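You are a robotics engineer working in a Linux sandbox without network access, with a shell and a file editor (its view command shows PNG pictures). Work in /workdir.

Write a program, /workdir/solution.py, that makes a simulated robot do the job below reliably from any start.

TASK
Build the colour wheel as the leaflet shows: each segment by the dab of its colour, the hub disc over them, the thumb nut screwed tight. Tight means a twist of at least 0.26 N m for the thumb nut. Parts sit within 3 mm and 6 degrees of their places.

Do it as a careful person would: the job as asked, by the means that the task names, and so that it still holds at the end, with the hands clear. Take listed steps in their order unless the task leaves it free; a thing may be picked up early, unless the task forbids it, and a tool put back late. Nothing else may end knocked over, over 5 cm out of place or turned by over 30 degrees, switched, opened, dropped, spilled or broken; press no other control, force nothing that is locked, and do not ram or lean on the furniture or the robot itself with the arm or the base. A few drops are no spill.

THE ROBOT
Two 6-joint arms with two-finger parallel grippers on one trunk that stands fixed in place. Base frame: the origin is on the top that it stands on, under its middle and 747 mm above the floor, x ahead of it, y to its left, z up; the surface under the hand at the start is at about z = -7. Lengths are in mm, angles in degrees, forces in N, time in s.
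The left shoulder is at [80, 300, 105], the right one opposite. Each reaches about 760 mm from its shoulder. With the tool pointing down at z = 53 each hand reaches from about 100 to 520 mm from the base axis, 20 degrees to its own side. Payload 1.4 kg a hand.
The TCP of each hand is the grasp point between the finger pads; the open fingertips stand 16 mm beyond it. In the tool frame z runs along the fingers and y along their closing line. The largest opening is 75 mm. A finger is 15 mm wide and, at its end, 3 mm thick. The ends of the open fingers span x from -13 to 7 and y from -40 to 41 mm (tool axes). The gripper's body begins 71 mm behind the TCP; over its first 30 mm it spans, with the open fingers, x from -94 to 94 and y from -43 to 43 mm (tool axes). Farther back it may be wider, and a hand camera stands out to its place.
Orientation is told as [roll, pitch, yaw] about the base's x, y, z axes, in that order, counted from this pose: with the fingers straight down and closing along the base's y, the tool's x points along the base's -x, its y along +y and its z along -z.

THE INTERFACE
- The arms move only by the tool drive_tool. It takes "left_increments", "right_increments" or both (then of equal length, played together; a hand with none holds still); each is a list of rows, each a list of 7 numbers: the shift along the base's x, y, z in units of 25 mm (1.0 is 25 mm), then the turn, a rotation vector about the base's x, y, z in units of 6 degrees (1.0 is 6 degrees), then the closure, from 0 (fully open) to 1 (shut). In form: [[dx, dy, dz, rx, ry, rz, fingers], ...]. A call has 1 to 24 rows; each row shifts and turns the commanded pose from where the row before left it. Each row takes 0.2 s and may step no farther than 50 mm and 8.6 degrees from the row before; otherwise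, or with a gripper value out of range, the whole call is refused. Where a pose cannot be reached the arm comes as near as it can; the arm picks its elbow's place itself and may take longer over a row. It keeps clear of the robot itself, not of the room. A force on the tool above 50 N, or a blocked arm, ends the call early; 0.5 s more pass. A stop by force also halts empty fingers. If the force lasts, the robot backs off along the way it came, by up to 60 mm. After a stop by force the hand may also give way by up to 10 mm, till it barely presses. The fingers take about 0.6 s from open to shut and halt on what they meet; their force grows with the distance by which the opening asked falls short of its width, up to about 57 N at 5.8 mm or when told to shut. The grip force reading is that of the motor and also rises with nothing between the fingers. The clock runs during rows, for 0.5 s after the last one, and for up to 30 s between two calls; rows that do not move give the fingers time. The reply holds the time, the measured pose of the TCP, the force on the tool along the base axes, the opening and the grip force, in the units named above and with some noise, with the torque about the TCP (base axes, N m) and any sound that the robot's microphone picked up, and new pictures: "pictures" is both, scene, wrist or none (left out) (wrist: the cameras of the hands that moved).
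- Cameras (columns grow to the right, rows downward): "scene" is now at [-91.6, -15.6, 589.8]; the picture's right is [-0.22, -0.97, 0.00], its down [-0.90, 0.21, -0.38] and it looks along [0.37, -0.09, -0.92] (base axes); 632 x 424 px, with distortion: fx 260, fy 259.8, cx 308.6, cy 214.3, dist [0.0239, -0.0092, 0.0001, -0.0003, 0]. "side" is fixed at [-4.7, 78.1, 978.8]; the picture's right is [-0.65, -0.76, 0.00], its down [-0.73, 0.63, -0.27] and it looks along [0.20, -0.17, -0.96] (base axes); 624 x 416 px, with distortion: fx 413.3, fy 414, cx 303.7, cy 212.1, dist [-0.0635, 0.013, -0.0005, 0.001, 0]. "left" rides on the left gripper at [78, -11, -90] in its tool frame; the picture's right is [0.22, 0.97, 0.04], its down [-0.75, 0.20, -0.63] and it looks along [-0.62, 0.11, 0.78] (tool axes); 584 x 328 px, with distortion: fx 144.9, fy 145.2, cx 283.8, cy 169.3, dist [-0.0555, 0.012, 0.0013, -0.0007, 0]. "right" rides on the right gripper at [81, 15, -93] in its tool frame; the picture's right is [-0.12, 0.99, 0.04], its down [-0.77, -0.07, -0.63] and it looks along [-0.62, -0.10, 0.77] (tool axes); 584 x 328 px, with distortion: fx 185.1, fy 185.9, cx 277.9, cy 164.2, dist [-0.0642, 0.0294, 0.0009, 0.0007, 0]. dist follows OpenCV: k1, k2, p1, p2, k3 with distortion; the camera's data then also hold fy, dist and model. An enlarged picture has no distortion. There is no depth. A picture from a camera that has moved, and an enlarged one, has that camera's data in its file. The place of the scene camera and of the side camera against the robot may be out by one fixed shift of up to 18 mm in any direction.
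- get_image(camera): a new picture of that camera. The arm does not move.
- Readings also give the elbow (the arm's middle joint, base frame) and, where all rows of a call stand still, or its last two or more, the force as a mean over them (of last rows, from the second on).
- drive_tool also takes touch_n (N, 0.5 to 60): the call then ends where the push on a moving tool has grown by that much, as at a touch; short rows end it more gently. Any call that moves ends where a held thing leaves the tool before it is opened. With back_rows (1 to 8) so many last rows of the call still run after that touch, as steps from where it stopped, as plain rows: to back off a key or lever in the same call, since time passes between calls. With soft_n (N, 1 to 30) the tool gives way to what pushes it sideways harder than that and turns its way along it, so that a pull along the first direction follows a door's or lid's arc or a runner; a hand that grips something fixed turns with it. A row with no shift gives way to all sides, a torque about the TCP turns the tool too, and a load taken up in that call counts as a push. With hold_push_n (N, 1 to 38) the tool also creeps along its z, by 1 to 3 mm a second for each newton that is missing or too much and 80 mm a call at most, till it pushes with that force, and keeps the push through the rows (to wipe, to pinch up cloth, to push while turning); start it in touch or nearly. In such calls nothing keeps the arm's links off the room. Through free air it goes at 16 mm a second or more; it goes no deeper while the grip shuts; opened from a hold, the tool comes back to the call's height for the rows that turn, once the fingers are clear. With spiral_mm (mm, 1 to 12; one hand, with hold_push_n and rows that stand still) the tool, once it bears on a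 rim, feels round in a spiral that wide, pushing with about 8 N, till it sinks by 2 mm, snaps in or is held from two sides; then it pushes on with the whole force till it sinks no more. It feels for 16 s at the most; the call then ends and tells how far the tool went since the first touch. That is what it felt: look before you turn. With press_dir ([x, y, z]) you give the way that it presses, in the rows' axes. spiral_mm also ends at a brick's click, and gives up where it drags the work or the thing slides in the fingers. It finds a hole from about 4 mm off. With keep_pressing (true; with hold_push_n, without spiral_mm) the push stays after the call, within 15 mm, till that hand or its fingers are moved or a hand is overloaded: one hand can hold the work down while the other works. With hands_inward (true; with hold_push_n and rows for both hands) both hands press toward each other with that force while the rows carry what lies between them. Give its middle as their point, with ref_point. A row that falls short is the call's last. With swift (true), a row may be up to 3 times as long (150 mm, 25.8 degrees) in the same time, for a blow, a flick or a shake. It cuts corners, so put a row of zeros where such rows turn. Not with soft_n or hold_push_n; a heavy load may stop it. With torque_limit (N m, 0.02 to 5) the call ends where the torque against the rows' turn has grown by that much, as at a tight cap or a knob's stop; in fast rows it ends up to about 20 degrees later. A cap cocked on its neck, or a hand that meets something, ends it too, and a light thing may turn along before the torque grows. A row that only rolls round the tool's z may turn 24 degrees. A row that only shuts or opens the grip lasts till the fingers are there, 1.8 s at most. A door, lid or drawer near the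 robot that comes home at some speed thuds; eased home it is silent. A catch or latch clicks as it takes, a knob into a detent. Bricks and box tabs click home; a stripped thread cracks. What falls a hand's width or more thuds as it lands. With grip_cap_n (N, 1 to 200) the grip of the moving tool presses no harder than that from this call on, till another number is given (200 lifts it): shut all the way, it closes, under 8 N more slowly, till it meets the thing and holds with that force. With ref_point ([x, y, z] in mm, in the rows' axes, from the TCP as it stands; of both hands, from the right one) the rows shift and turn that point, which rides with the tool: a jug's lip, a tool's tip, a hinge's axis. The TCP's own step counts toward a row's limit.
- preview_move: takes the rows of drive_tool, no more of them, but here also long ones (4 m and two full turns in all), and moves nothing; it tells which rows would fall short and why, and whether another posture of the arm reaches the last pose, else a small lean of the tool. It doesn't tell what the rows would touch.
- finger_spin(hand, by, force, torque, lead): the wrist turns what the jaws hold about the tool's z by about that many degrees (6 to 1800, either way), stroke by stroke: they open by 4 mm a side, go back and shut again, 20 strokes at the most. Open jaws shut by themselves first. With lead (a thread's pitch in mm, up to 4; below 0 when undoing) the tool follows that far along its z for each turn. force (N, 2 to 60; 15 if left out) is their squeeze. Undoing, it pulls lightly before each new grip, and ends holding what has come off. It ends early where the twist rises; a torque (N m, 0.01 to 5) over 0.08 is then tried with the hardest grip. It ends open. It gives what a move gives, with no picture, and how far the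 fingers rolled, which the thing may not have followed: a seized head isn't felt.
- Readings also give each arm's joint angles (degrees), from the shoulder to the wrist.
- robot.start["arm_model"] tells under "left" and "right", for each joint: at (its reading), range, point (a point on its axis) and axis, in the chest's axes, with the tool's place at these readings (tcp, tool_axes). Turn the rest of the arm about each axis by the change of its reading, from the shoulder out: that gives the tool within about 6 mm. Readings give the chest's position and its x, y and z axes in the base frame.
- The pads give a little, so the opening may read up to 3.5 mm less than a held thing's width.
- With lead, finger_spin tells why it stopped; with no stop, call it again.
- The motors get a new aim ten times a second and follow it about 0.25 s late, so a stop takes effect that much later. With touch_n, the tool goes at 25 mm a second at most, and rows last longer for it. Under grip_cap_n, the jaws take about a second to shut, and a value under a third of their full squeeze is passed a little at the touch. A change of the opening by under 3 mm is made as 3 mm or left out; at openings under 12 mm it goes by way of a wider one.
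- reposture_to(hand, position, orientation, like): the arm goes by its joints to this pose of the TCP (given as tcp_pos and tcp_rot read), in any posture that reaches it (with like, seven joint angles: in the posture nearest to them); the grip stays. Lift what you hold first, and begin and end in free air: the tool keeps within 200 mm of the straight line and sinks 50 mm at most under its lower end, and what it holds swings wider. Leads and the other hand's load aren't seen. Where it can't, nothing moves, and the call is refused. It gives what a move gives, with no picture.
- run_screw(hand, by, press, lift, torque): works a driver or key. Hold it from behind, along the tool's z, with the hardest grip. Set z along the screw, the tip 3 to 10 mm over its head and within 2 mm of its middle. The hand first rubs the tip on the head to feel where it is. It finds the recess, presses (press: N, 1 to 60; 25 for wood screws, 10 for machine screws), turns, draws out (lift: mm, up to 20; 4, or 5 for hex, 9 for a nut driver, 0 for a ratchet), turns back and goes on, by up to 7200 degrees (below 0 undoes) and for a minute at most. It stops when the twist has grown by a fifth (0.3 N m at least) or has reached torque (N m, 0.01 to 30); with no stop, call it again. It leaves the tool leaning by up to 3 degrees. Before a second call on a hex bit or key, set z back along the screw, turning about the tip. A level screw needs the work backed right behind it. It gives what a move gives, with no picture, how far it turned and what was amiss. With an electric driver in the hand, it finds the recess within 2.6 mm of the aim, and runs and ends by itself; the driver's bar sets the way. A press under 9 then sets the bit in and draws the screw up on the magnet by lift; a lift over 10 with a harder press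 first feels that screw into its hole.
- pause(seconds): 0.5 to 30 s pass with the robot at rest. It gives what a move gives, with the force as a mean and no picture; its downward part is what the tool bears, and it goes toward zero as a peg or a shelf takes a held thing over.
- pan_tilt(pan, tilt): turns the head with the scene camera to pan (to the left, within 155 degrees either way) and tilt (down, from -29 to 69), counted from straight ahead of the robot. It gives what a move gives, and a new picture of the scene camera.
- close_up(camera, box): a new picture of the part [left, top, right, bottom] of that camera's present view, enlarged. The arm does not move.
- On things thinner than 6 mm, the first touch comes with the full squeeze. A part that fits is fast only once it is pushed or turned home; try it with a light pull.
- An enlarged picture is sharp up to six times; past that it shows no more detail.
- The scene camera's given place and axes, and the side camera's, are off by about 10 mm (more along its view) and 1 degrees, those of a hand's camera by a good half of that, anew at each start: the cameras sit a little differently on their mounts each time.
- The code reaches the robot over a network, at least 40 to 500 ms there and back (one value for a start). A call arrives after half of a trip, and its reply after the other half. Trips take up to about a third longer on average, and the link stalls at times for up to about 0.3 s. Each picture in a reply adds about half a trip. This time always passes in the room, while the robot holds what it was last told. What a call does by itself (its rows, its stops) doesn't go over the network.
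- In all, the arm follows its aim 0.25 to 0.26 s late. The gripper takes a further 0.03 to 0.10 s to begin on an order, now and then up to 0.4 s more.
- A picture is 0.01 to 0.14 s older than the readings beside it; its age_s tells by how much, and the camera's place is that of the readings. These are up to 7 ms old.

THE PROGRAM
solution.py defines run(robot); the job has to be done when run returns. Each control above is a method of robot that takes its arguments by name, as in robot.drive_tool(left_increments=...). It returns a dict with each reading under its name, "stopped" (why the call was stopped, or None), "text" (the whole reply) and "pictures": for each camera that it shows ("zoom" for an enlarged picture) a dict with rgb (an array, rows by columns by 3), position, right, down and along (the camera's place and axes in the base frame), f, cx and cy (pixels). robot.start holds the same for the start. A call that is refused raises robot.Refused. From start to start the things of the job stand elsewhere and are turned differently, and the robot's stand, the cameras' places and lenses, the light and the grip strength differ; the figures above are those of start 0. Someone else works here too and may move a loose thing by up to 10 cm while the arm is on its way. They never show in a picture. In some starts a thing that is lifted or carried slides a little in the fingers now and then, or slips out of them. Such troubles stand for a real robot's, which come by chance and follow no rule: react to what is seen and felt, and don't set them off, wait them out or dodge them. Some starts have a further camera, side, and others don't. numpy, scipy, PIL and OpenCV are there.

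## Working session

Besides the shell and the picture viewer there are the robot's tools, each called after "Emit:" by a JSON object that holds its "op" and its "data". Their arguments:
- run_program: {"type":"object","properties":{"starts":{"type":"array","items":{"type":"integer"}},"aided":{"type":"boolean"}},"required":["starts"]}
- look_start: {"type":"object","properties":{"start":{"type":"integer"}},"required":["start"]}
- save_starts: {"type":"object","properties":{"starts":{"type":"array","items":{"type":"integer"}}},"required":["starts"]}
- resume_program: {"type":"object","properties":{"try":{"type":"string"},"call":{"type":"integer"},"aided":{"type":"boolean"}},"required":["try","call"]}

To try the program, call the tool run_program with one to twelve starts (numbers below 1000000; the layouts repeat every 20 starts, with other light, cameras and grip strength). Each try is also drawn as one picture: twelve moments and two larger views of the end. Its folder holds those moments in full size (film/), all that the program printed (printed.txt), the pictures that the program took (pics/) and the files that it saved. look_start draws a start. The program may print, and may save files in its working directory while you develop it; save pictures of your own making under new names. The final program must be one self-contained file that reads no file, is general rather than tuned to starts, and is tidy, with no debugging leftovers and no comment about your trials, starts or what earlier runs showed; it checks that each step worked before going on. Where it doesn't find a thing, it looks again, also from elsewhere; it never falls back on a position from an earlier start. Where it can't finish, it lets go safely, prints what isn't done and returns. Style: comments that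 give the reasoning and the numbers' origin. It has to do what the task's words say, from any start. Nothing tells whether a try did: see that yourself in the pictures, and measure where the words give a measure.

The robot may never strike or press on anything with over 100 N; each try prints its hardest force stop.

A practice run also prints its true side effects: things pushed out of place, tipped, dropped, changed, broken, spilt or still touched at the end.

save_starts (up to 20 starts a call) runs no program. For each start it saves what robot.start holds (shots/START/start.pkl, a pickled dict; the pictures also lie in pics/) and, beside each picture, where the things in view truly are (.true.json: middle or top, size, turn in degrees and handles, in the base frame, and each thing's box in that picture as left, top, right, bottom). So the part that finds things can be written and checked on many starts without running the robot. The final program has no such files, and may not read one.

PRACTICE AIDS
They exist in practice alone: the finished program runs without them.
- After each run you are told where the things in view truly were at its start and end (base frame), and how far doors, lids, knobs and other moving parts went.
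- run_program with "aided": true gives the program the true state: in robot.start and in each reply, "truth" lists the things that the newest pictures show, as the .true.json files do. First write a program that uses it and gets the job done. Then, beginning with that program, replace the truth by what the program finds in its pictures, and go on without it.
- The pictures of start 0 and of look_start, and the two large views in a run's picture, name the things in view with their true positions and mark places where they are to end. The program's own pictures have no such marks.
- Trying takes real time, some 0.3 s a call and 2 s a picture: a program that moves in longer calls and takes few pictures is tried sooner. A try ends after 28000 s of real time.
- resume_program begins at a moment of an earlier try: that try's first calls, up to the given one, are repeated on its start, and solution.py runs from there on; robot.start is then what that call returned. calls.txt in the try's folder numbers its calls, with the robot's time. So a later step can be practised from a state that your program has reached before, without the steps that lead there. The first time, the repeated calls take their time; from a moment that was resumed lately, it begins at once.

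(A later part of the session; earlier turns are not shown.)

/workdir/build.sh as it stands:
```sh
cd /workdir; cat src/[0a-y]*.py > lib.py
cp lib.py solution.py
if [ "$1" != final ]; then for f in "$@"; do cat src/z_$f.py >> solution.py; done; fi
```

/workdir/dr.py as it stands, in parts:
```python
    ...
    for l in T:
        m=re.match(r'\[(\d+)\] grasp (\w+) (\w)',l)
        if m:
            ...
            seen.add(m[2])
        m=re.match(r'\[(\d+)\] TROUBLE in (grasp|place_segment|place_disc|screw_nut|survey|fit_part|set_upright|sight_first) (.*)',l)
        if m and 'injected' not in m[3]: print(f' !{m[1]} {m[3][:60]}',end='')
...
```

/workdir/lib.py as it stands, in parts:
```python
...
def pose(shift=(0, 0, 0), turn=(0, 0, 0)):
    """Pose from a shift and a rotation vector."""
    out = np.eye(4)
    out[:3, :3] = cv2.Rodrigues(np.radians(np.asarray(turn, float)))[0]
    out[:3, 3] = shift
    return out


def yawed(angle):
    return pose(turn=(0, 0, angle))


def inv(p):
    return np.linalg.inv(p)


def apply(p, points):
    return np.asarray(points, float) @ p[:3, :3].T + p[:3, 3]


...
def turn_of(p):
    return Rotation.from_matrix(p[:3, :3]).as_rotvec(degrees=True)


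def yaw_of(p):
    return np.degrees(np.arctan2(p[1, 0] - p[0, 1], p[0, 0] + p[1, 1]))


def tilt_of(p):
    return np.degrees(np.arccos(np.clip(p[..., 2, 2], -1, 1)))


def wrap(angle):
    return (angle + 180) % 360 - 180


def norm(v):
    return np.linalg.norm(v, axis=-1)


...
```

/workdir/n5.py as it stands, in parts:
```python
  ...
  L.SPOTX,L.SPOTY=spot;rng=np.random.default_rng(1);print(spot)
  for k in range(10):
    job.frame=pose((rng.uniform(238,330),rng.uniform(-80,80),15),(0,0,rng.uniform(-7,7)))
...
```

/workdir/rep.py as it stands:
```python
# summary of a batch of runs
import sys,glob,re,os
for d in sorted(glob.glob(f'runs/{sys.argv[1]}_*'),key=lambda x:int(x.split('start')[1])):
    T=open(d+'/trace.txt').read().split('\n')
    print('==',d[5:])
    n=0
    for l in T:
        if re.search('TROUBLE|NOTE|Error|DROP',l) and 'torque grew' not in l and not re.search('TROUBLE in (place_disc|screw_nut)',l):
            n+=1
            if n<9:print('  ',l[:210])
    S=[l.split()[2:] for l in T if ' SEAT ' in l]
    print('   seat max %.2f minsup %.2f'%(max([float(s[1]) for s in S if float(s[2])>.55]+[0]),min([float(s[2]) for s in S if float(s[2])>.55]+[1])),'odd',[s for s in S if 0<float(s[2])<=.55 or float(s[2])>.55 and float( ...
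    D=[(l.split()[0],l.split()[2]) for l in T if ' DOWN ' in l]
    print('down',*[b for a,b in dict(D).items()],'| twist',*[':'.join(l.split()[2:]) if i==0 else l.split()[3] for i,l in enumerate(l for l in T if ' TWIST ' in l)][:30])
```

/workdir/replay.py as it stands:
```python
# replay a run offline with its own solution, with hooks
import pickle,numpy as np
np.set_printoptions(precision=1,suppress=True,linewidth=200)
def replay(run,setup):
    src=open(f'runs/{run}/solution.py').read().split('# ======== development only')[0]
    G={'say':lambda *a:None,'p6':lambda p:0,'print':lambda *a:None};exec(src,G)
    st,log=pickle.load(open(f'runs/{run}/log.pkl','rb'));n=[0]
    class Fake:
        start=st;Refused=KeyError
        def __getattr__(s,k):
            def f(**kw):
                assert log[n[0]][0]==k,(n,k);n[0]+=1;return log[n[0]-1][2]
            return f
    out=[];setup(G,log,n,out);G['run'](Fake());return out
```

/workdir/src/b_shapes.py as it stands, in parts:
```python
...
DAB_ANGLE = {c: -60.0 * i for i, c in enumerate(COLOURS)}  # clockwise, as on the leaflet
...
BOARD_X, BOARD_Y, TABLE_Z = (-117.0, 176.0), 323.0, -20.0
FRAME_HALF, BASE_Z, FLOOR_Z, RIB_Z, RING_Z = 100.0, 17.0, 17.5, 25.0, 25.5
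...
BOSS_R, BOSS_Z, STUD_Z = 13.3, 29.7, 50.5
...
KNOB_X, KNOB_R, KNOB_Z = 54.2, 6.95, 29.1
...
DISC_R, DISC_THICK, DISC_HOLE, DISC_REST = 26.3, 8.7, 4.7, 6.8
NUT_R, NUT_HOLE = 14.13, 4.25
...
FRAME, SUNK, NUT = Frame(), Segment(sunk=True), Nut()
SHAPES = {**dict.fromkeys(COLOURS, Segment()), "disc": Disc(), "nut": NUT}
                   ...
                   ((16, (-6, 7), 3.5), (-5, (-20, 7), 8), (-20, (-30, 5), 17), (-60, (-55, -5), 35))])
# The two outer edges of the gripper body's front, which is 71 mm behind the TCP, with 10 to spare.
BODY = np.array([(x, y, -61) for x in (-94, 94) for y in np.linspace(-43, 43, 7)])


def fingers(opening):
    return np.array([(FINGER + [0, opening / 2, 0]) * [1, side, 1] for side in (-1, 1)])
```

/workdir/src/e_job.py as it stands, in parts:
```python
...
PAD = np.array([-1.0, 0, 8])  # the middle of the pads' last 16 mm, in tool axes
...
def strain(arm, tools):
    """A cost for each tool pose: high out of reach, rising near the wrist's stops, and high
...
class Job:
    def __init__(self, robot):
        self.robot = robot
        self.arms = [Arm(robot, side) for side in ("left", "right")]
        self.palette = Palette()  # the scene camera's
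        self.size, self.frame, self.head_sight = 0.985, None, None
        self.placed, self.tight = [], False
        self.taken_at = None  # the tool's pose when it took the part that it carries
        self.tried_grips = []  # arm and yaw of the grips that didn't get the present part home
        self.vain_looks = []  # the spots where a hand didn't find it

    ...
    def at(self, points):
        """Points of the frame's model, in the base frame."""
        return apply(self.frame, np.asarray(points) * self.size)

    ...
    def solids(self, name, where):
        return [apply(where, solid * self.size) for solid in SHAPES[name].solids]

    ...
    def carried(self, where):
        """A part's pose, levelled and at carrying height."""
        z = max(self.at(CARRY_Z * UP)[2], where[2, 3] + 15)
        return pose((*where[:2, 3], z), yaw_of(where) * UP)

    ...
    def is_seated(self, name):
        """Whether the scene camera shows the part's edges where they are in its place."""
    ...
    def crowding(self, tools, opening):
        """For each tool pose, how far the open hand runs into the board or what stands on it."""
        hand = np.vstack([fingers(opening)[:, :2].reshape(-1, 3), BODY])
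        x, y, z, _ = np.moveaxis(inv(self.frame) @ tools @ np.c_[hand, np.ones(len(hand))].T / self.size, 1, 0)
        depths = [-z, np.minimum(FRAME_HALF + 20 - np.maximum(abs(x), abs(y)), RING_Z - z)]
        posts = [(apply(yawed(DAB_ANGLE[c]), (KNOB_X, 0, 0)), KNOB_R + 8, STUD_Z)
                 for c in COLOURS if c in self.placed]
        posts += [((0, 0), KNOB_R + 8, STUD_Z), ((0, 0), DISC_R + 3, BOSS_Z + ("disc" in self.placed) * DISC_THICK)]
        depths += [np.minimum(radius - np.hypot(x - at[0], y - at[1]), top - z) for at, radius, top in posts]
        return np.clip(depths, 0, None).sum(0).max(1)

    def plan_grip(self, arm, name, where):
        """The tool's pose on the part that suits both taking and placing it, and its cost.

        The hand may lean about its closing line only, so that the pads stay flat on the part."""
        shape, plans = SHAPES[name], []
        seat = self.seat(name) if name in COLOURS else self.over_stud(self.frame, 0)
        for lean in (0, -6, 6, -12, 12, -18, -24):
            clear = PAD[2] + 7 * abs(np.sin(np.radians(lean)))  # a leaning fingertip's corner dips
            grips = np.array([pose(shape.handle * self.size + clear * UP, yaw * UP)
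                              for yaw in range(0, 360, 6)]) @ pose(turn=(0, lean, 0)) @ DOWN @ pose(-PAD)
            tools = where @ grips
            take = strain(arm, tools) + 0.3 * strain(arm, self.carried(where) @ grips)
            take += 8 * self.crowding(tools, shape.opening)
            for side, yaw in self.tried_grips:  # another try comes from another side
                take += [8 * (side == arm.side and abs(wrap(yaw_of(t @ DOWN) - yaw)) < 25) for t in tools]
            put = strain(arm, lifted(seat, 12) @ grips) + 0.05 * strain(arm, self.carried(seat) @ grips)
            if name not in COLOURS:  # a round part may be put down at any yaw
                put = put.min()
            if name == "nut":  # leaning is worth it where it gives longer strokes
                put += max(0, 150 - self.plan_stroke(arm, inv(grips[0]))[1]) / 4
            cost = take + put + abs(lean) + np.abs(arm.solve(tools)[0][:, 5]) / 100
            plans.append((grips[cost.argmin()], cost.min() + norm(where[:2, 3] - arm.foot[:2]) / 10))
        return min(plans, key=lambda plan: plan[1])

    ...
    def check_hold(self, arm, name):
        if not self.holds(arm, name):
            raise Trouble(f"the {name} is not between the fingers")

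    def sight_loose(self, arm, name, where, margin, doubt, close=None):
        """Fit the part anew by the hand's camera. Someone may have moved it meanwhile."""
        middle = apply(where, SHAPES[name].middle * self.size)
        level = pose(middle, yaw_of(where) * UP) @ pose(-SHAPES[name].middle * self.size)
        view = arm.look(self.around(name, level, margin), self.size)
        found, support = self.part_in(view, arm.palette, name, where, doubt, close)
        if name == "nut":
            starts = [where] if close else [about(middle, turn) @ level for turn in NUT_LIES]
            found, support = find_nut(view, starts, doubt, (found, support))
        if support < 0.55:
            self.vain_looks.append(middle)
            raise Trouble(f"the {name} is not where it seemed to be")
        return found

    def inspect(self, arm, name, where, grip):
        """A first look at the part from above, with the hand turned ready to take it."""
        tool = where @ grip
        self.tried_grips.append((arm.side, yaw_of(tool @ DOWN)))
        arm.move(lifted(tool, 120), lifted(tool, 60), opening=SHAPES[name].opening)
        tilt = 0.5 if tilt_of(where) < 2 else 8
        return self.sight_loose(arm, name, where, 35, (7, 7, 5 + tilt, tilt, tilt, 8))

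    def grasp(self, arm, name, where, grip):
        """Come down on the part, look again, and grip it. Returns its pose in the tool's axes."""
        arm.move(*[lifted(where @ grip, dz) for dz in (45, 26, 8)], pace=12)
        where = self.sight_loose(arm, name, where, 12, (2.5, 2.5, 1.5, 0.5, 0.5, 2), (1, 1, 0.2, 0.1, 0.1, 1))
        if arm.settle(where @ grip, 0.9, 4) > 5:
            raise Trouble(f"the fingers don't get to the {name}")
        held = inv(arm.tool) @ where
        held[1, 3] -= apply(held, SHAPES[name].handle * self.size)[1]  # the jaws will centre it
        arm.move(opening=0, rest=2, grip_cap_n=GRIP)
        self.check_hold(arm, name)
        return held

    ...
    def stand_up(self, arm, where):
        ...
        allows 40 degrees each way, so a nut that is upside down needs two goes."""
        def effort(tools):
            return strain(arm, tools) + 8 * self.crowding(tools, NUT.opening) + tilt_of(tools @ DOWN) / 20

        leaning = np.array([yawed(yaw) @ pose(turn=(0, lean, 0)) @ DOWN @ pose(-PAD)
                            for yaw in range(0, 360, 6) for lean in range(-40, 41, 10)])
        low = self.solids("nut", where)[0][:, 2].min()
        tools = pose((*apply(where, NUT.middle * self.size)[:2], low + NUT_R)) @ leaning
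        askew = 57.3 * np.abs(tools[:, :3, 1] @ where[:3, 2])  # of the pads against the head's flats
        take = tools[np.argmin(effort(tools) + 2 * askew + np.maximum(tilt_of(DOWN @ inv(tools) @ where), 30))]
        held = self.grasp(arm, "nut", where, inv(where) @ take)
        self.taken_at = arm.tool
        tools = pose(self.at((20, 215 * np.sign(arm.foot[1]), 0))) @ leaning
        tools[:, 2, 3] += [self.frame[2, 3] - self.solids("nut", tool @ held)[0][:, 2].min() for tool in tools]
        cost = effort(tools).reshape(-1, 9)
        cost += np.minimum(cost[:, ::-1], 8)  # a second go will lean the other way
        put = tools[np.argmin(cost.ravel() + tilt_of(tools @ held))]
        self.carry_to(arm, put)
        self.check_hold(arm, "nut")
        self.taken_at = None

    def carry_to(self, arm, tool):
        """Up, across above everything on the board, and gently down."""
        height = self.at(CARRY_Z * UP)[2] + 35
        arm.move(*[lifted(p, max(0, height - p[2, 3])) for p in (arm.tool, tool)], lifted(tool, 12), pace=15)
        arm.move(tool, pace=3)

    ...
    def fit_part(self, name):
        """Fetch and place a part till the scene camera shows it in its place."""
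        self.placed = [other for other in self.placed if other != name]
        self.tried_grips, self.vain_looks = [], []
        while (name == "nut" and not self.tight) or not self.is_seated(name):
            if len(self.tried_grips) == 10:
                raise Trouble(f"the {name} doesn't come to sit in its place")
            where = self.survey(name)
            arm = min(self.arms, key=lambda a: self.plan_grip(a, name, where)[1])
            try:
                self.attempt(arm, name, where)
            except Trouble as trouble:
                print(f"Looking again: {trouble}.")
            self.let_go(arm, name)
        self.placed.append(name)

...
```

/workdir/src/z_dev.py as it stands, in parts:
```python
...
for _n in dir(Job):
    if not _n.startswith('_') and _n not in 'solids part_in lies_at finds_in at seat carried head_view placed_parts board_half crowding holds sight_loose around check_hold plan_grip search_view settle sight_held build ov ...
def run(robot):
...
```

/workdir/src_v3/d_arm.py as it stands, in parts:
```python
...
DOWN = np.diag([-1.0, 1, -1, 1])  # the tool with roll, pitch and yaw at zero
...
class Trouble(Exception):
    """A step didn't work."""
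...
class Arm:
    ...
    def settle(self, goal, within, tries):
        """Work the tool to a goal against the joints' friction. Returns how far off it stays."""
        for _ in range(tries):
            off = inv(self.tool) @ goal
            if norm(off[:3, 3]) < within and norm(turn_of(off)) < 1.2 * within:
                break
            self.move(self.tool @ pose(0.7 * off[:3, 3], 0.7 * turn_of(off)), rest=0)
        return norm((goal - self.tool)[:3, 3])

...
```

View /workdir/start0/pics/000_scene.png

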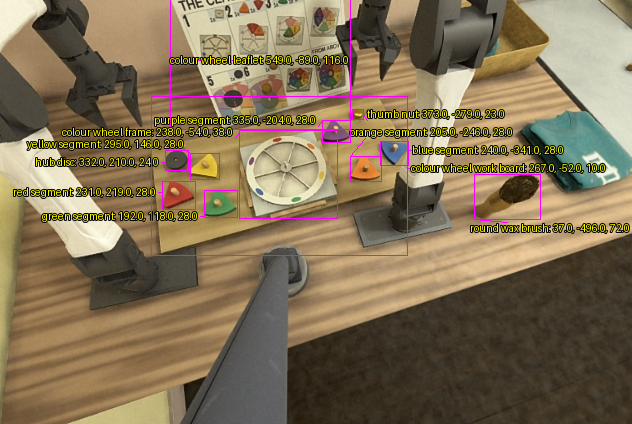

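```bash
cd /workdir && cp -r src src_v4 && python - <<'E'
import re
def sub(f,a,b):
    s=open('src/'+f).read(); assert s.count(a)==1,(f,a,s.count(a)); open('src/'+f,'w').write(s.replace(a,b))
sub('b_shapes.py','''# The two outer edges of the gripper body's front, which is 71 mm behind the TCP, with 10 to spare.
BODY = np.array([(x, y, -61) for x in (-94, 94) for y in np.linspace(-43, 43, 7)])
''','''# The outer edges of the gripper's body and of its camera's housing, with 10 mm to spare.
BODY = np.array([(x, y, z) for x, z in ((-94, -61), (100, -61), (120, -85)) for y in np.linspace(-43, 43, 7)])
''')
sub('d_arm.py','''        for _ in range(tries):
            off = inv(self.tool) @ goal
            if norm(off[:3, 3]) < within and norm(turn_of(off)) < 1.2 * within:
                break
''','''        way = np.inf
        for _ in range(tries):
            off = inv(self.tool) @ goal
            before, way = way, norm(off[:3, 3])
            blocked = way > max(5, 0.8 * before)  # friction alone leaves 4 mm at the most
            if blocked or (way < within and norm(turn_of(off)) < 1.2 * within):
                break
''')
sub('e_job.py','''        self.tried_grips = []  # arm and yaw of the grips that didn't get the present part home
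''','''        self.tried = []  # the tool's poses at the tries that didn't get the present part home
''')
sub('e_job.py','''        """For each tool pose, how far the open hand runs into the board or what stands on it."""
        hand = np.vstack([fingers(opening)[:, :2].reshape(-1, 3), BODY])
        x, y, z, _ = np.moveaxis(inv(self.frame) @ tools @ np.c_[hand, np.ones(len(hand))].T / self.size, 1, 0)
        depths = [-z, np.minimum(FRAME_HALF + 20 - np.maximum(abs(x), abs(y)), RING_Z - z)]
        posts = [(apply(yawed(DAB_ANGLE[c]), (KNOB_X, 0, 0)), KNOB_R + 8, STUD_Z)
                 for c in COLOURS if c in self.placed]
        posts += [((0, 0), KNOB_R + 8, STUD_Z), ((0, 0), DISC_R + 3, BOSS_Z + ("disc" in self.placed) * DISC_THICK)]
        depths += [np.minimum(radius - np.hypot(x - at[0], y - at[1]), top - z) for at, radius, top in posts]
        return np.clip(depths, 0, None).sum(0).max(1)
''','''        """For each tool pose, how far the open hand runs into the board or what stands on it.

        Beyond the board there may be things (pots at its ends, the leaning leaflet behind it),
        so reaching out there counts too, at a tenth."""
        hand = np.vstack([fingers(opening)[:, :2].reshape(-1, 3), BODY])
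        tools = inv(self.frame) @ tools / self.size
        x, y, z = np.moveaxis(tools[:, :3, :3] @ hand.T + tools[:, :3, 3:], 1, 0)
        depths = [-z, np.minimum(FRAME_HALF + 20 - np.maximum(abs(x), abs(y)), RING_Z - z),
                  np.maximum(abs(y) - BOARD_Y - 45, x - BOARD_X[1] - 30 - 0.4 * z) / 10]
        posts = [(apply(yawed(DAB_ANGLE[c]), (KNOB_X, 0, 0)), KNOB_R + 8, STUD_Z)
                 for c in COLOURS if c in self.placed]
        hub_z = BOSS_Z + ("disc" in self.placed) * DISC_THICK
        posts += [((0, 0), KNOB_R + 8, STUD_Z), ((0, 0), DISC_R + 3, hub_z)]
        depths += [np.minimum(radius - np.hypot(x - at[0], y - at[1]), top - z) for at, radius, top in posts]
        return np.clip(depths, 0, None).sum(0).max(1)

    def effort(self, arm, name, tools):
        """A cost for each tool pose at a loose part. It makes another try come from another side."""
        cost = strain(arm, tools) + 8 * self.crowding(tools, SHAPES[name].opening)
        for old in self.tried:
            same_way = tools[:, :3, 0] @ old[:3, 0] > np.cos(np.radians(25))
            cost += 8 * (same_way & (norm(tools[:, :2, 3] - old[:2, 3]) < 30))
        return cost
''')
sub('e_job.py','''            take = strain(arm, tools) + 0.3 * strain(arm, self.carried(where) @ grips)
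            take += 8 * self.crowding(tools, shape.opening)
            for side, yaw in self.tried_grips:  # another try comes from another side
                take += [8 * (side == arm.side and abs(wrap(yaw_of(t @ DOWN) - yaw)) < 25) for t in tools]
''','''            take = self.effort(arm, name, tools) + 0.3 * strain(arm, self.carried(where) @ grips)
''')
sub('e_job.py','''            self.vain_looks.append(middle)
''','''            self.vain_looks.append(middle)
            self.tried.append(arm.tool)
''')
sub('e_job.py','''        self.tried_grips.append((arm.side, yaw_of(tool @ DOWN)))
''','')
sub('e_job.py','''        if arm.settle(where @ grip, 0.9, 4) > 5:
''','''        self.tried.append(arm.tool)
        if arm.settle(where @ grip, 0.9, 4) > 5:
''')
s=open('src/e_job.py').read()
a=s.index('        def effort(tools):\n');b=s.index('    def carry_to')
s=s[:a]+'''        def effort(tools):
            return self.effort(arm, "nut", tools) + tilt_of(tools @ DOWN) / 20

        def lowest(nut):
            return self.solids("nut", nut)[0][:, 2].min()

        leans = range(-40, 41, 10)
        leaning = np.array([yawed(yaw) @ pose(turn=(0, lean, 0)) @ DOWN @ pose(-PAD)
                            for yaw in range(0, 360, 6) for lean in leans])
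        tools = pose((*apply(where, NUT.middle * self.size)[:2], lowest(where) + NUT_R)) @ leaning
        askew = np.degrees(np.abs(tools[:, :3, 1] @ where[:3, 2]))  # the pads against the head's flats
        left_to_turn = np.maximum(tilt_of(DOWN @ inv(tools) @ where), 30)
        take = tools[np.argmin(effort(tools) + 2 * askew + left_to_turn)]
        held = self.grasp(arm, "nut", where, inv(where) @ take)
        self.taken_at = arm.tool
        # All other parts are in the wheel by now, so the board beside the frame is clear.
        tools = np.vstack([pose(self.at((20, y * np.sign(arm.foot[1]), 0))) @ leaning for y in (180, 230)])
        tools[:, 2, 3] += [self.frame[2, 3] - lowest(tool @ held) for tool in tools]
        cost = effort(tools).reshape(-1, len(leans))
        cost += np.minimum(cost[:, ::-1], 8)  # a second go will lean the other way
        self.carry_to(arm, tools[np.argmin(cost.ravel() + tilt_of(tools @ held))])
        self.check_hold(arm, "nut")
        self.taken_at = None

'''+s[b:]
open('src/e_job.py','w').write(s)
sub('e_job.py','''        self.tried_grips, self.vain_looks = [], []
        while (name == "nut" and not self.tight) or not self.is_seated(name):
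            if len(self.tried_grips) == 10:
                raise Trouble(f"the {name} doesn't come to sit in its place")
''','''        self.tried, self.vain_looks, attempts = [], [], 0
        while (name == "nut" and not self.tight) or not self.is_seated(name):
            attempts += 1
            if attempts > 10:
                raise Trouble(f"the {name} doesn't come to sit in its place")
''')
sub('z_dev.py',"frame_in carry_to'","frame_in carry_to effort'")
E
cat > src/z_nut.py <<'E'


# ======== development only: drop the nut several times
DROP_PARTS = ('nut',)
_lift2, _left = Job.lift, [2]
def lift(s, arm, name, held):
    if name == 'nut' and _D['rng'] is not None and 'nut' not in _D['plan'] and _left[0]:
        _left[0] -= 1; _D['plan']['nut'] = int(_D['rng'].integers(3, 32))
    return _lift2(s, arm, name, held)
Job.lift = lift
_fit_part = Job.fit_part
def fit_part(s, name):
    try: _fit_part(s, name)
    except Trouble as e:
        if name != 'nut' or 'come to sit' not in str(e): raise
        _fit_part(s, name)
Job.fit_part = fit_part
E
sed -i 's/^for spot in .*/for spot in ((0,0),):/; s/range(10):/range(16):/' n5.py
sh build.sh dev drop nut && python n5.py
```

```text
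(0, 0)
   [285.  72.] 180(40,40)->100 81(40,40)->1 0.2s
   [289. -76.] 180(40,40)->100 81(30,40)->11 0.2s
   [250. -16.] 180(40,40)->100 81(40,40)->1 0.2s
   [326.  36.] 180(40,40)->100 81(10,40)->31 54(20,30)->4 0.2s
   [309.  18.] 180(40,40)->100 81(20,40)->21 0.2s
   [316.  15.] 180(40,40)->100 81(20,40)->21 0.2s
   [313.  29.] 180(40,40)->100 81(10,40)->31 54(20,30)->4 0.2s
   [319.  -4.] 180(40,40)->100 81(30,40)->11 0.2s
   [258.  22.] 180(40,40)->100 81(30,40)->11 0.2s
   [292. -76.] 180(40,40)->100 81(20,40)->21 0.2s
   [309. -46.] 180(40,40)->100 81(20,40)->21 0.2s
   [302. -51.] 180(40,40)->100 81(30,40)->11 0.2s
   [273.  36.] 180(40,40)->100 81(10,40)->31 54(20,30)->4 0.3s
   [256.  79.] 180(40,40)->100 81(40,40)->2 0.3s
   [250. -20.] 180(40,40)->100 81(30,40)->11 0.3s
   [272.  -8.] 180(40,40)->100 81(20,40)->21 0.3s
```

Emit:
{"op": "run_program", "data": {"starts": [78,79,80,81,82,83,84,91], "aided": true}}

```text
start 78: the program ran to its end; ended at 808 s after 479 calls; force stops 0; side effects: none; picture: runs/022_start78/film.png
truly, at the start (base frame, mm): red segment middle [285.0, -189.0, 31.0], turned -137.0 degrees; orange segment middle [257.0, 253.0, 31.0], turned -63.0 degrees; yellow segment middle [373.0, -97.0, 31.0], turned -170.0 degrees; green segment middle [230.0, -105.0, 31.0], turned -141.0 degrees; blue segment middle [372.0, 225.0, 31.0], turned 3.0 degrees; purple segment middle [304.0, 358.0, 31.0], turned 125.0 degrees; hub disc middle [417.0, 334.0, 28.0], turned 154.0 degrees; thumb nut middle [420.0, -159.0, 27.0], turned -79.0 degrees; colour wheel work board middle [330.0, 81.0, 14.0], turned -91.0 degrees; colour wheel frame middle [301.0, 82.0, 42.0], turned -91.0 degrees; round wax brush middle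 [230.0, 508.0, 76.0], turned -163.0 degrees; teal paint pot middle [498.0, 602.0, 63.0], turned 19.0 degrees; teal t-shirt middle [570.0, -594.0, 34.0], its own corners (two of the hem, then the upper outer ends) [[491.0, -597.0, 3.0], [563.0, -590.0, 3.0], [617.0, -694.0, 3.0], [517.0, -516.0, 3.0]], the middle of its top edge [654.0, -619.0, 7.0], 20% lying open; colour wheel leaflet middle [615.0, 11.0, 120.0], turned -91.0 degrees; wash basket middle [567.0, -604.0, 39.0], turned -91.0 degrees; folded teal t-shirt middle [151.0, -651.0, 7.0], turned -92.0 degrees
truly, at the end (base frame, mm): red segment middle [347.0, 79.0, 49.0], turned -92.0 degrees; orange segment middle [322.0, 41.0, 49.0], turned -152.0 degrees; yellow segment middle [277.0, 42.0, 49.0], turned 148.0 degrees; green segment middle [255.0, 83.0, 49.0], turned 88.0 degrees; blue segment middle [280.0, 122.0, 49.0], turned 28.0 degrees; purple segment middle [325.0, 120.0, 49.0], turned -32.0 degrees; hub disc middle [301.0, 81.0, 50.0], turned 104.0 degrees; thumb nut middle [301.0, 82.0, 64.0], turned -176.0 degrees; round wax brush middle [230.0, 508.0, 76.0], turned -163.0 degrees; colour wheel frame middle [301.0, 82.0, 42.0], turned -92.0 degrees; colour wheel work board middle [330.0, 81.0, 14.0], turned -91.0 degrees; folded teal t-shirt middle [141.0, -655.0, 28.0], turned -90.0 degrees; folded teal t-shirt middle [151.0, -651.0, 7.0], turned -92.0 degrees; teal paint pot middle [498.0, 602.0, 63.0], turned 19.0 degrees; teal t-shirt middle [570.0, -594.0, 34.0], its own corners (two of the hem, then the upper outer ends) [[491.0, -597.0, 3.0], [563.0, -590.0, 3.0], [617.0, -694.0, 3.0], [517.0, -516.0, 3.0]], the middle of its top edge [654.0, -619.0, 7.0], 20% lying open
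Looking again: the nut is not where it seemed to be.
Looking again: injected drop.
Looking again: the nut is not where it seemed to be.
Looking again: the nut is not where it seemed to be.
Looking again: the nut is not where it seemed to be.
Looking again: injected drop.
Looking again: injected drop.

start 79: the program ran to its end; ended at 625 s after 340 calls; force stops 0; side effects: none; picture: runs/022_start79/film.png
truly, at the start (base frame, mm): red segment middle [257.0, -233.0, 27.0], turned 105.0 degrees; orange segment middle [342.0, 222.0, 27.0], turned -6.0 degrees; yellow segment middle [270.0, 141.0, 27.0], turned -57.0 degrees; green segment middle [323.0, -316.0, 27.0], turned -106.0 degrees; blue segment middle [406.0, -227.0, 27.0], turned -16.0 degrees; purple segment middle [405.0, 104.0, 27.0], turned -142.0 degrees; hub disc middle [444.0, 204.0, 23.0], turned 2.0 degrees; thumb nut middle [407.0, -316.0, 22.0], turned 42.0 degrees; teal paint pot middle [265.0, -489.0, 59.0], turned -93.0 degrees; colour wheel frame middle [329.0, -44.0, 37.0], turned -91.0 degrees; colour wheel work board middle [358.0, -45.0, 9.0], turned -91.0 degrees; white paint pot middle [648.0, 430.0, 59.0], turned 15.0 degrees; colour wheel leaflet middle [660.0, 66.0, 119.0], turned -94.0 degrees
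truly, at the end (base frame, mm): red segment middle [375.0, -45.0, 44.0], turned -93.0 degrees; orange segment middle [350.0, -83.0, 44.0], turned -153.0 degrees; yellow segment middle [305.0, -81.0, 44.0], turned 148.0 degrees; green segment middle [285.0, -42.0, 44.0], turned 87.0 degrees; blue segment middle [308.0, -3.0, 44.0], turned 28.0 degrees; purple segment middle [353.0, -6.0, 44.0], turned -33.0 degrees; hub disc middle [329.0, -43.0, 46.0], turned -37.0 degrees; thumb nut middle [329.0, -44.0, 59.0], turned 171.0 degrees; teal paint pot middle [265.0, -489.0, 59.0], turned -93.0 degrees; colour wheel frame middle [329.0, -44.0, 37.0], turned -93.0 degrees; colour wheel work board middle [358.0, -45.0, 9.0], turned -91.0 degrees
Looking again: injected drop.
Looking again: injected drop.

start 80: the program ran to its end; ended at 594 s after 380 calls; force stops 0; side effects: none; picture: runs/022_start80/film.png
truly, at the start (base frame, mm): red segment middle [231.0, 219.0, 28.0], turned -137.0 degrees; orange segment middle [205.0, -246.0, 28.0], turned 78.0 degrees; yellow segment middle [295.0, 146.0, 28.0], turned -172.0 degrees; green segment middle [192.0, 118.0, 28.0], turned 90.0 degrees; blue segment middle [240.0, -341.0, 28.0], turned 9.0 degrees; purple segment middle [335.0, -204.0, 28.0], turned 84.0 degrees; hub disc middle [332.0, 210.0, 24.0], turned -104.0 degrees; thumb nut middle [373.0, -279.0, 23.0], turned 117.0 degrees; colour wheel leaflet middle [549.0, -89.0, 116.0], turned -82.0 degrees; colour wheel work board middle [267.0, -52.0, 10.0], turned -86.0 degrees; colour wheel frame middle [238.0, -54.0, 38.0], turned -86.0 degrees; round wax brush middle [37.0, -496.0, 72.0], turned 108.0 degrees
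truly, at the end (base frame, mm): red segment middle [285.0, -51.0, 45.0], turned -87.0 degrees; orange segment middle [265.0, -93.0, 45.0], turned -147.0 degrees; yellow segment middle [218.0, -95.0, 45.0], turned 153.0 degrees; green segment middle [193.0, -56.0, 45.0], turned 93.0 degrees; blue segment middle [214.0, -15.0, 45.0], turned 33.0 degrees; purple segment middle [260.0, -12.0, 45.0], turned -27.0 degrees; hub disc middle [239.0, -53.0, 47.0], turned -158.0 degrees; thumb nut middle [239.0, -54.0, 61.0], turned 78.0 degrees; round wax brush middle [37.0, -496.0, 72.0], turned 108.0 degrees; colour wheel frame middle [239.0, -54.0, 38.0], turned -87.0 degrees; colour wheel work board middle [267.0, -52.0, 10.0], turned -86.0 degrees; colour wheel leaflet middle [549.0, -89.0, 116.0], turned -82.0 degrees
Looking again: injected drop.
Looking again: injected drop.
Looking again: the nut is not where it seemed to be.
Looking again: injected drop.

start 81: the program ran to its end; ended at 851 s after 509 calls; force stops 0; side effects: none; picture: runs/022_start81/film.png
truly, at the start (base frame, mm): red segment middle [330.0, 199.0, 31.0], turned -140.0 degrees; orange segment middle [358.0, -269.0, 31.0], turned 95.0 degrees; yellow segment middle [257.0, -347.0, 31.0], turned -107.0 degrees; green segment middle [390.0, 95.0, 31.0], turned -130.0 degrees; blue segment middle [250.0, 126.0, 31.0], turned 150.0 degrees; purple segment middle [256.0, -246.0, 31.0], turned -20.0 degrees; hub disc middle [440.0, 173.0, 27.0], turned -154.0 degrees; thumb nut middle [404.0, -350.0, 26.0], turned 177.0 degrees; colour wheel work board middle [338.0, -80.0, 13.0], turned -94.0 degrees; colour wheel frame middle [309.0, -78.0, 41.0], turned -94.0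 degrees; round wax brush middle [645.0, -452.0, 75.0], turned -39.0 degrees; colour wheel leaflet middle [619.0, -93.0, 126.0], turned -99.0 degrees
truly, at the end (base frame, mm): red segment middle [356.0, -82.0, 48.0], turned -95.0 degrees; orange segment middle [329.0, -121.0, 48.0], turned -155.0 degrees; yellow segment middle [282.0, -116.0, 48.0], turned 145.0 degrees; green segment middle [262.0, -73.0, 48.0], turned 85.0 degrees; blue segment middle [290.0, -34.0, 48.0], turned 25.0 degrees; purple segment middle [336.0, -39.0, 48.0], turned -36.0 degrees; hub disc middle [309.0, -78.0, 50.0], turned 23.0 degrees; thumb nut middle [309.0, -78.0, 64.0], turned -59.0 degrees; colour wheel frame middle [309.0, -78.0, 41.0], turned -95.0 degrees; colour wheel work board middle [338.0, -80.0, 13.0], turned -94.0 degrees; round wax brush middle [645.0, -452.0, 75.0], turned -39.0 degrees
Looking again: the nut is not where it seemed to be.
Looking again: injected drop.
Looking again: the nut is not where it seemed to be.
Looking again: the nut is not where it seemed to be.
Looking again: the fingers don't get to the nut.
Looking again: the fingers don't get to the nut.
Looking again: the nut is not where it seemed to be.
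Looking again: injected drop.
Looking again: injected drop.

start 82: the program ran to its end; ended at 668 s after 421 calls; force stops 0; side effects: none; picture: runs/022_start82/film.png
truly, at the start (base frame, mm): red segment middle [319.0, 314.0, 34.0], turned 178.0 degrees; orange segment middle [256.0, 233.0, 34.0], turned -37.0 degrees; yellow segment middle [259.0, -115.0, 34.0], turned -142.0 degrees; green segment middle [302.0, -226.0, 34.0], turned 75.0 degrees; blue segment middle [338.0, -145.0, 34.0], turned -170.0 degrees; purple segment middle [372.0, 194.0, 34.0], turned 104.0 degrees; hub disc middle [428.0, 287.0, 30.0], turned -122.0 degrees; thumb nut middle [394.0, -205.0, 29.0], turned -86.0 degrees; white paint pot middle [483.0, 487.0, 65.0], turned 178.0 degrees; colour wheel work board middle [337.0, 39.0, 16.0], turned -92.0 degrees; colour wheel frame middle [309.0, 40.0, 44.0], turned -92.0 degrees; colour wheel leaflet middle [622.0, 107.0, 128.0], turned -94.0 degrees; teal t-shirt middle [564.0, -641.0, 36.0], its own corners (two of the hem, then the upper outer ends) [[485.0, -642.0, 6.0], [557.0, -637.0, 6.0], [609.0, -741.0, 5.0], [512.0, -562.0, 5.0]], the middle of its top edge [647.0, -667.0, 9.0], 20% lying open; wash basket middle [561.0, -650.0, 41.0], turned -92.0 degrees
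truly, at the end (base frame, mm): red segment middle [355.0, 37.0, 51.0], turned -93.0 degrees; orange segment middle [330.0, 0.0, 51.0], turned -153.0 degrees; yellow segment middle [284.0, 3.0, 51.0], turned 147.0 degrees; green segment middle [264.0, 43.0, 51.0], turned 87.0 degrees; blue segment middle [289.0, 81.0, 51.0], turned 26.0 degrees; purple segment middle [335.0, 79.0, 51.0], turned -34.0 degrees; hub disc middle [309.0, 41.0, 52.0], turned -165.0 degrees; thumb nut middle [309.0, 40.0, 66.0], turned 61.0 degrees; white paint pot middle [483.0, 487.0, 65.0], turned 178.0 degrees; colour wheel frame middle [309.0, 40.0, 44.0], turned -93.0 degrees; colour wheel work board middle [337.0, 39.0, 16.0], turned -92.0 degrees; folded teal t-shirt middle [134.0, -693.0, 31.0], turned -91.0 degrees; folded teal t-shirt middle [144.0, -689.0, 9.0], turned -94.0 degrees
Looking again: injected drop.
Looking again: injected drop.
Looking again: injected drop.

start 83: the program ran to its end; ended at 736 s after 432 calls; force stops 0; side effects: none; picture: runs/022_start83/film.png
truly, at the start (base frame, mm): red segment middle [329.0, -270.0, 32.0], turned -128.0 degrees; orange segment middle [307.0, 210.0, 32.0], turned 3.0 degrees; yellow segment middle [373.0, 147.0, 32.0], turned 92.0 degrees; green segment middle [293.0, -201.0, 32.0], turned 38.0 degrees; blue segment middle [237.0, 150.0, 32.0], turned -16.0 degrees; purple segment middle [381.0, -191.0, 32.0], turned -129.0 degrees; hub disc middle [407.0, 221.0, 29.0], turned -89.0 degrees; thumb nut middle [430.0, -258.0, 28.0], turned -45.0 degrees; colour wheel frame middle [316.0, -33.0, 42.0], turned -86.0 degrees; colour wheel work board middle [344.0, -31.0, 15.0], turned -86.0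 degrees; colour wheel leaflet middle [612.0, 41.0, 128.0], turned -82.0 degrees
truly, at the end (base frame, mm): red segment middle [361.0, -30.0, 49.0], turned -87.0 degrees; orange segment middle [341.0, -71.0, 49.0], turned -148.0 degrees; yellow segment middle [296.0, -73.0, 49.0], turned 153.0 degrees; green segment middle [272.0, -35.0, 49.0], turned 92.0 degrees; blue segment middle [292.0, 5.0, 49.0], turned 32.0 degrees; purple segment middle [337.0, 7.0, 49.0], turned -28.0 degrees; hub disc middle [317.0, -33.0, 51.0], turned -50.0 degrees; thumb nut middle [316.0, -33.0, 65.0], turned -86.0 degrees; colour wheel frame middle [316.0, -33.0, 42.0], turned -87.0 degrees; colour wheel work board middle [344.0, -31.0, 15.0], turned -86.0 degrees
Looking again: injected drop.
Looking again: injected drop.
Looking again: the nut is not where it seemed to be.
Looking again: injected drop.

start 84: the program ran to its end; ended at 708 s after 397 calls; force stops 0; side effects: none; picture: runs/022_start84/film.png
truly, at the start (base frame, mm): red segment middle [275.0, 115.0, 27.0], turned 98.0 degrees; orange segment middle [386.0, 102.0, 27.0], turned -58.0 degrees; yellow segment middle [354.0, -235.0, 27.0], turned -46.0 degrees; green segment middle [279.0, -249.0, 27.0], turned 64.0 degrees; blue segment middle [313.0, 240.0, 27.0], turned -136.0 degrees; purple segment middle [332.0, -326.0, 27.0], turned -119.0 degrees; hub disc middle [440.0, 208.0, 24.0], turned -129.0 degrees; thumb nut middle [447.0, -294.0, 22.0], turned -38.0 degrees; colour wheel frame middle [326.0, -57.0, 38.0], turned -90.0 degrees; colour wheel work board middle [356.0, -57.0, 9.0], turned -90.0 degrees; water cup middle [115.0, -483.0, 43.0], turned -133.0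 degrees; colour wheel leaflet middle [635.0, -22.0, 120.0], turned -85.0 degrees
truly, at the end (base frame, mm): red segment middle [374.0, -58.0, 45.0], turned -91.0 degrees; orange segment middle [350.0, -99.0, 45.0], turned -151.0 degrees; yellow segment middle [302.0, -97.0, 45.0], turned 149.0 degrees; green segment middle [278.0, -56.0, 45.0], turned 89.0 degrees; blue segment middle [303.0, -15.0, 45.0], turned 29.0 degrees; purple segment middle [350.0, -16.0, 45.0], turned -31.0 degrees; hub disc middle [326.0, -57.0, 47.0], turned -5.0 degrees; thumb nut middle [326.0, -57.0, 62.0], turned 123.0 degrees; water cup middle [115.0, -483.0, 43.0], turned -133.0 degrees; colour wheel frame middle [326.0, -57.0, 38.0], turned -91.0 degrees; colour wheel work board middle [356.0, -57.0, 9.0], turned -90.0 degrees
Looking again: injected drop.
Looking again: injected drop.
Looking again: injected drop.

start 91: the program ran to its end; ended at 585 s after 364 calls; force stops 0; side effects: none; picture: runs/022_start91/film.png
truly, at the start (base frame, mm): red segment middle [371.0, 180.0, 34.0], turned -155.0 degrees; orange segment middle [215.0, -184.0, 34.0], turned -178.0 degrees; yellow segment middle [293.0, 293.0, 34.0], turned -137.0 degrees; green segment middle [247.0, 183.0, 34.0], turned 91.0 degrees; blue segment middle [266.0, -265.0, 34.0], turned -10.0 degrees; purple segment middle [323.0, -186.0, 34.0], turned -108.0 degrees; hub disc middle [421.0, 254.0, 30.0], turned 8.0 degrees; thumb nut middle [383.0, -243.0, 29.0], turned -38.0 degrees; teal paint pot middle [300.0, -456.0, 64.0], turned -150.0 degrees; round wax brush middle [155.0, -466.0, 78.0], turned -19.0 degrees; colour wheel work board middle [318.0, -2.0, 15.0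], turned -94.0 degrees; colour wheel frame middle [289.0, 0.0, 44.0], turned -94.0 degrees; colour wheel leaflet middle [614.0, 25.0, 121.0], turned -95.0 degrees; teal t-shirt middle [524.0, -689.0, 34.0], its own corners (two of the hem, then the upper outer ends) [[445.0, -688.0, 4.0], [517.0, -685.0, 4.0], [566.0, -791.0, 4.0], [475.0, -608.0, 4.0]], the middle of its top edge [606.0, -717.0, 8.0], 20% lying open; wash basket middle [520.0, -698.0, 37.0], turned -94.0 degrees
truly, at the end (base frame, mm): red segment middle [335.0, -4.0, 52.0], turned -95.0 degrees; orange segment middle [308.0, -43.0, 52.0], turned -155.0 degrees; yellow segment middle [262.0, -38.0, 52.0], turned 145.0 degrees; green segment middle [241.0, 4.0, 52.0], turned 85.0 degrees; blue segment middle [269.0, 43.0, 52.0], turned 25.0 degrees; purple segment middle [316.0, 39.0, 52.0], turned -35.0 degrees; hub disc middle [288.0, 0.0, 53.0], turned -37.0 degrees; thumb nut middle [289.0, 0.0, 68.0], turned -153.0 degrees; teal paint pot middle [300.0, -456.0, 64.0], turned -150.0 degrees; round wax brush middle [155.0, -466.0, 78.0], turned -19.0 degrees; colour wheel frame middle [289.0, 0.0, 44.0], turned -95.0 degrees; colour wheel work board middle [318.0, -2.0, 15.0], turned -94.0 degrees
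Looking again: the nut is not where it seemed to be.
Looking again: injected drop.
Looking again: injected drop.
```

```bash
cd /workdir && sed -i "s/\] grasp (/\] attempt (/; s/TROUBLE in (grasp|place_segment|place_disc|screw_nut|survey|fit_part|set_upright|sight_first)/TROUBLE in (attempt|survey|fit_part)/" dr.py && python dr.py 022; python rep.py 022 | grep -A0 "seat max" | cut -c1-330; cat s13.py | head -30; python s13.py 022
```

```text
== 022_start78
 !221 the nut is not where it seemed to be
  226 nut r [122, -174, 10] t 0
  242 nut l [160, 7, 13] t 81
  267 nut l [19, 177, 12] t 54 !269 the nut is not where it seemed to be
  282 nut l [19, 177, 12] t 54 !284 the nut is not where it seemed to be
  297 nut l [19, 177, 12] t 54 !299 the nut is not where it seemed to be
  312 nut l [19, 177, 12] t 54
  325 nut l [18, 225, 10] t 0
  338 nut l [-25, 214, 10] t 180
  363 nut l [20, 171, 13] t 81 !376 the nut doesn't come to sit in its place
  377 nut l [18, 179, 10] t 0
  401 nut l [0, 0, 54] t 0
== 022_start79

  228 nut r [50, -149, 10] t 0
  244 nut r [0, 0, 56] t 0
== 022_start80

  232 nut r [13, -31, 44] t 27
  253 nut r [11, -34, 42] t 57 !257 the nut is not where it seemed to be
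  267 nut r [11, -34, 42] t 57
  283 nut r [21, -227, 10] t 0
  300 nut r [23, -204, 10] t 0
== 022_start81
 !222 the nut is not where it seemed to be
  227 nut r [122, -185, 10] t 0
  244 nut r [70, -89, 28] t 180
  269 nut r [15, -181, 13] t 81 !271 the nut is not where it seemed to be
  284 nut r [15, -181, 13] t 81 !286 the nut is not where it seemed to be
  299 nut r [15, -181, 13] t 81 !304 the fingers don't get to the nut
  317 nut r [15, -181, 13] t 81 !322 the fingers don't get to the nut
  335 nut r [15, -181, 13] t 81 !337 the nut is not where it seemed to be
  350 nut r [15, -181, 13] t 81
  364 nut r [16, -236, 10] t 0 !377 the nut doesn't come to sit in its place
  380 nut r [4, -59, 39] t 0
  403 nut r [5, -46, 39] t 0
== 022_start82

  237 nut r [51, -227, 10] t 180
  262 nut r [15, -224, 13] t 81
  279 nut r [22, -180, 10] t 0
  295 nut r [22, -182, 10] t 0
  309 nut r [21, -183, 10] t 0
== 022_start83

  226 nut r [94, -226, 11] t 0
  244 nut r [100, -189, 11] t 180
  269 nut r [17, -170, 14] t 81 !271 the nut is not where it seemed to be
  284 nut r [17, -170, 14] t 81
  300 nut r [7, -213, 11] t 0
  318 nut r [3, -56, 39] t 0
== 022_start84

  231 nut r [90, -260, 9] t 180
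  246 nut r [21, -247, 12] t 54
  261 nut r [17, -186, 9] t 0
  281 nut r [8, -60, 39] t 0
  306 nut r [4, -43, 39] t 0
== 022_start91
 !215 the nut is not where it seemed to be
  220 nut r [31, -190, 10] t 0
  237 nut r [19, -177, 10] t 180
  262 nut r [19, -235, 13] t 81
  277 nut r [14, -186, 10] t 0
  293 nut r [0, 0, 55] t 0
   seat max 0.98 minsup 0.86 odd [] down 4.0 0.2 2.1 0.1 1.4 -0.2 1.2 -0.2 1.0 -1.1 2.2 -0.0 -6.5 | twist 1991:0.08 0.21 0.19 0.38 0.35 0.38 0.53
--
   seat max 1.16 minsup 0.95 odd [] down 2.6 0.2 4.1 0.4 2.0 0.2 1.4 0.4 1.4 -0.1 1.4 -0.7 -12.6 | twist 2596:0.15 0.28 0.36 0.4 0.48
--
   seat max 0.95 minsup 0.95 odd [] down 1.3 -0.8 2.0 -0.0 1.8 -0.5 1.7 1.3 1.6 0.2 1.5 -0.3 -12.1 -5.7 | twist 2058:0.17 0.29 0.42 0.48
--
   seat max 1.24 minsup 0.95 odd [] down 3.4 -0.6 1.5 -0.2 0.3 -1.0 2.4 1.3 1.7 0.5 1.3 0.3 -11.1 -5.0 | twist 2432:0.09 0.29 0.33 0.46 0.55
--
   seat max 1.23 minsup 0.96 odd [] down 1.7 -0.1 2.1 0.2 1.2 0.1 1.3 -0.5 2.9 1.1 2.1 -0.2 -5.9 -4.4 | twist 2387:0.12 0.3 0.35 0.44 0.52
--
   seat max 1.29 minsup 0.95 odd [] down 2.2 0.4 4.1 0.1 3.2 0.2 1.5 -0.2 0.5 -0.9 2.3 0.4 -2.8 -6.6 | twist 1817:0.1 0.21 0.07 0.08 0.12 0.17 0.27 0.29 0.24 0.33 0.25 0.34 0.34 0.24 0.23 0.27 0.15 0.05 0.07 0.22 0.27 0.37 0.33 0.25 0.21 0.42 0.27 0.38
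--
   seat max 1.19 minsup 0.94 odd [] down 1.5 -0.2 4.1 0.1 -0.0 -0.3 1.2 0.0 2.0 0.1 1.6 -0.4 -8.1 -5.1 | twist 2195:0.12 0.21 0.29 0.28 0.33 0.42 0.5
--
   seat max 1.26 minsup 0.90 odd [] down 2.0 -0.2 2.0 -0.2 3.2 1.0 2.0 -0.1 1.3 -0.8 2.1 0.6 -10.0 | twist 1849:0.16 0.43 0.37 0.47 0.54
import os;os.environ['OMP_NUM_THREADS']=os.environ['OPENBLAS_NUM_THREADS']='1'
from replay import *
import sys,glob,multiprocessing
def setup(G,log,n,out):
    f=G['Job'].sight_held;inv,apply=G['inv'],G['apply']
    def g(job,arm,name,held):
        h,fr=f(job,arm,name,held)
        if name in('disc','nut'):
            t={x['name']:x for x in log[n[0]-1][2]['truth']};k={'disc':'hub disc','nut':'thumb nut'}[name]
            if k in t and 'colour wheel frame' in t:
                tr=np.array(t[k]['centre'])-t['colour wheel frame']['centre']
                be=apply(arm.tool@h,(0,0,{'disc':4.35,'nut':9.85}[name]*job.size))-apply(fr,(0,0,25.25*job.size))
                out.append((name,arm.tool[:3,:3].T@(tr-be)))
        return h,fr
    G['Job'].sight_held=g
    pg=G['Job'].grasp
    def gg(job,arm,name,where):
        h=pg(job,arm,name,where);out.append(('lean',name[:2]+str(round(G['tilt_of'](h)))));return h
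    G['Job'].grasp=gg
def one(d):
    try:return replay(d[5:],setup)
    except AssertionError as e: print(d,e);return []
ds=sorted(glob.glob(f'runs/{sys.argv[1]}_*'))
R=multiprocessing.Pool(2).map(one,ds)
for d,r in zip(ds,R):print(d[9:],*[np.mean([e for k,e in r if k==nm] or [0],0) for nm in('disc','nut')],*[e for k,e in r if k=='lean' and int(e[2:])>3])
for nm in('disc','nut'):
    a=np.array([e for r in R for k,e in r if k==nm]);print(nm,len(a),a.mean(0),a.std(0))multiprocessing.pool.RemoteTraceback: 
"""
Traceback (most recent call last):
  File "/workdir/s13.py", line 21, in one
    try:return replay(d[5:],setup)
               ~~~~~~^^^^^^^^^^^^^
  File "/workdir/replay.py", line 14, in replay
    out=[];setup(G,log,n,out);G['run'](Fake());return out
                              ~~~~~~~~^^^^^^^^
  File "<string>", line 1345, in run
  File "<string>", line 1339, in build
  File "<string>", line 1324, in fit_part
  File "<string>", line 1311, in attempt
TypeError: setup.<locals>.gg() takes 4 positional arguments but 5 were given
"""

The above exception was the direct cause of the following exception:

Traceback (most recent call last):
  File "/workdir/s13.py", line 24, in <module>
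    R=multiprocessing.Pool(2).map(one,ds)
TypeError: setup.<locals>.gg() takes 4 positional arguments but 5 were given
```

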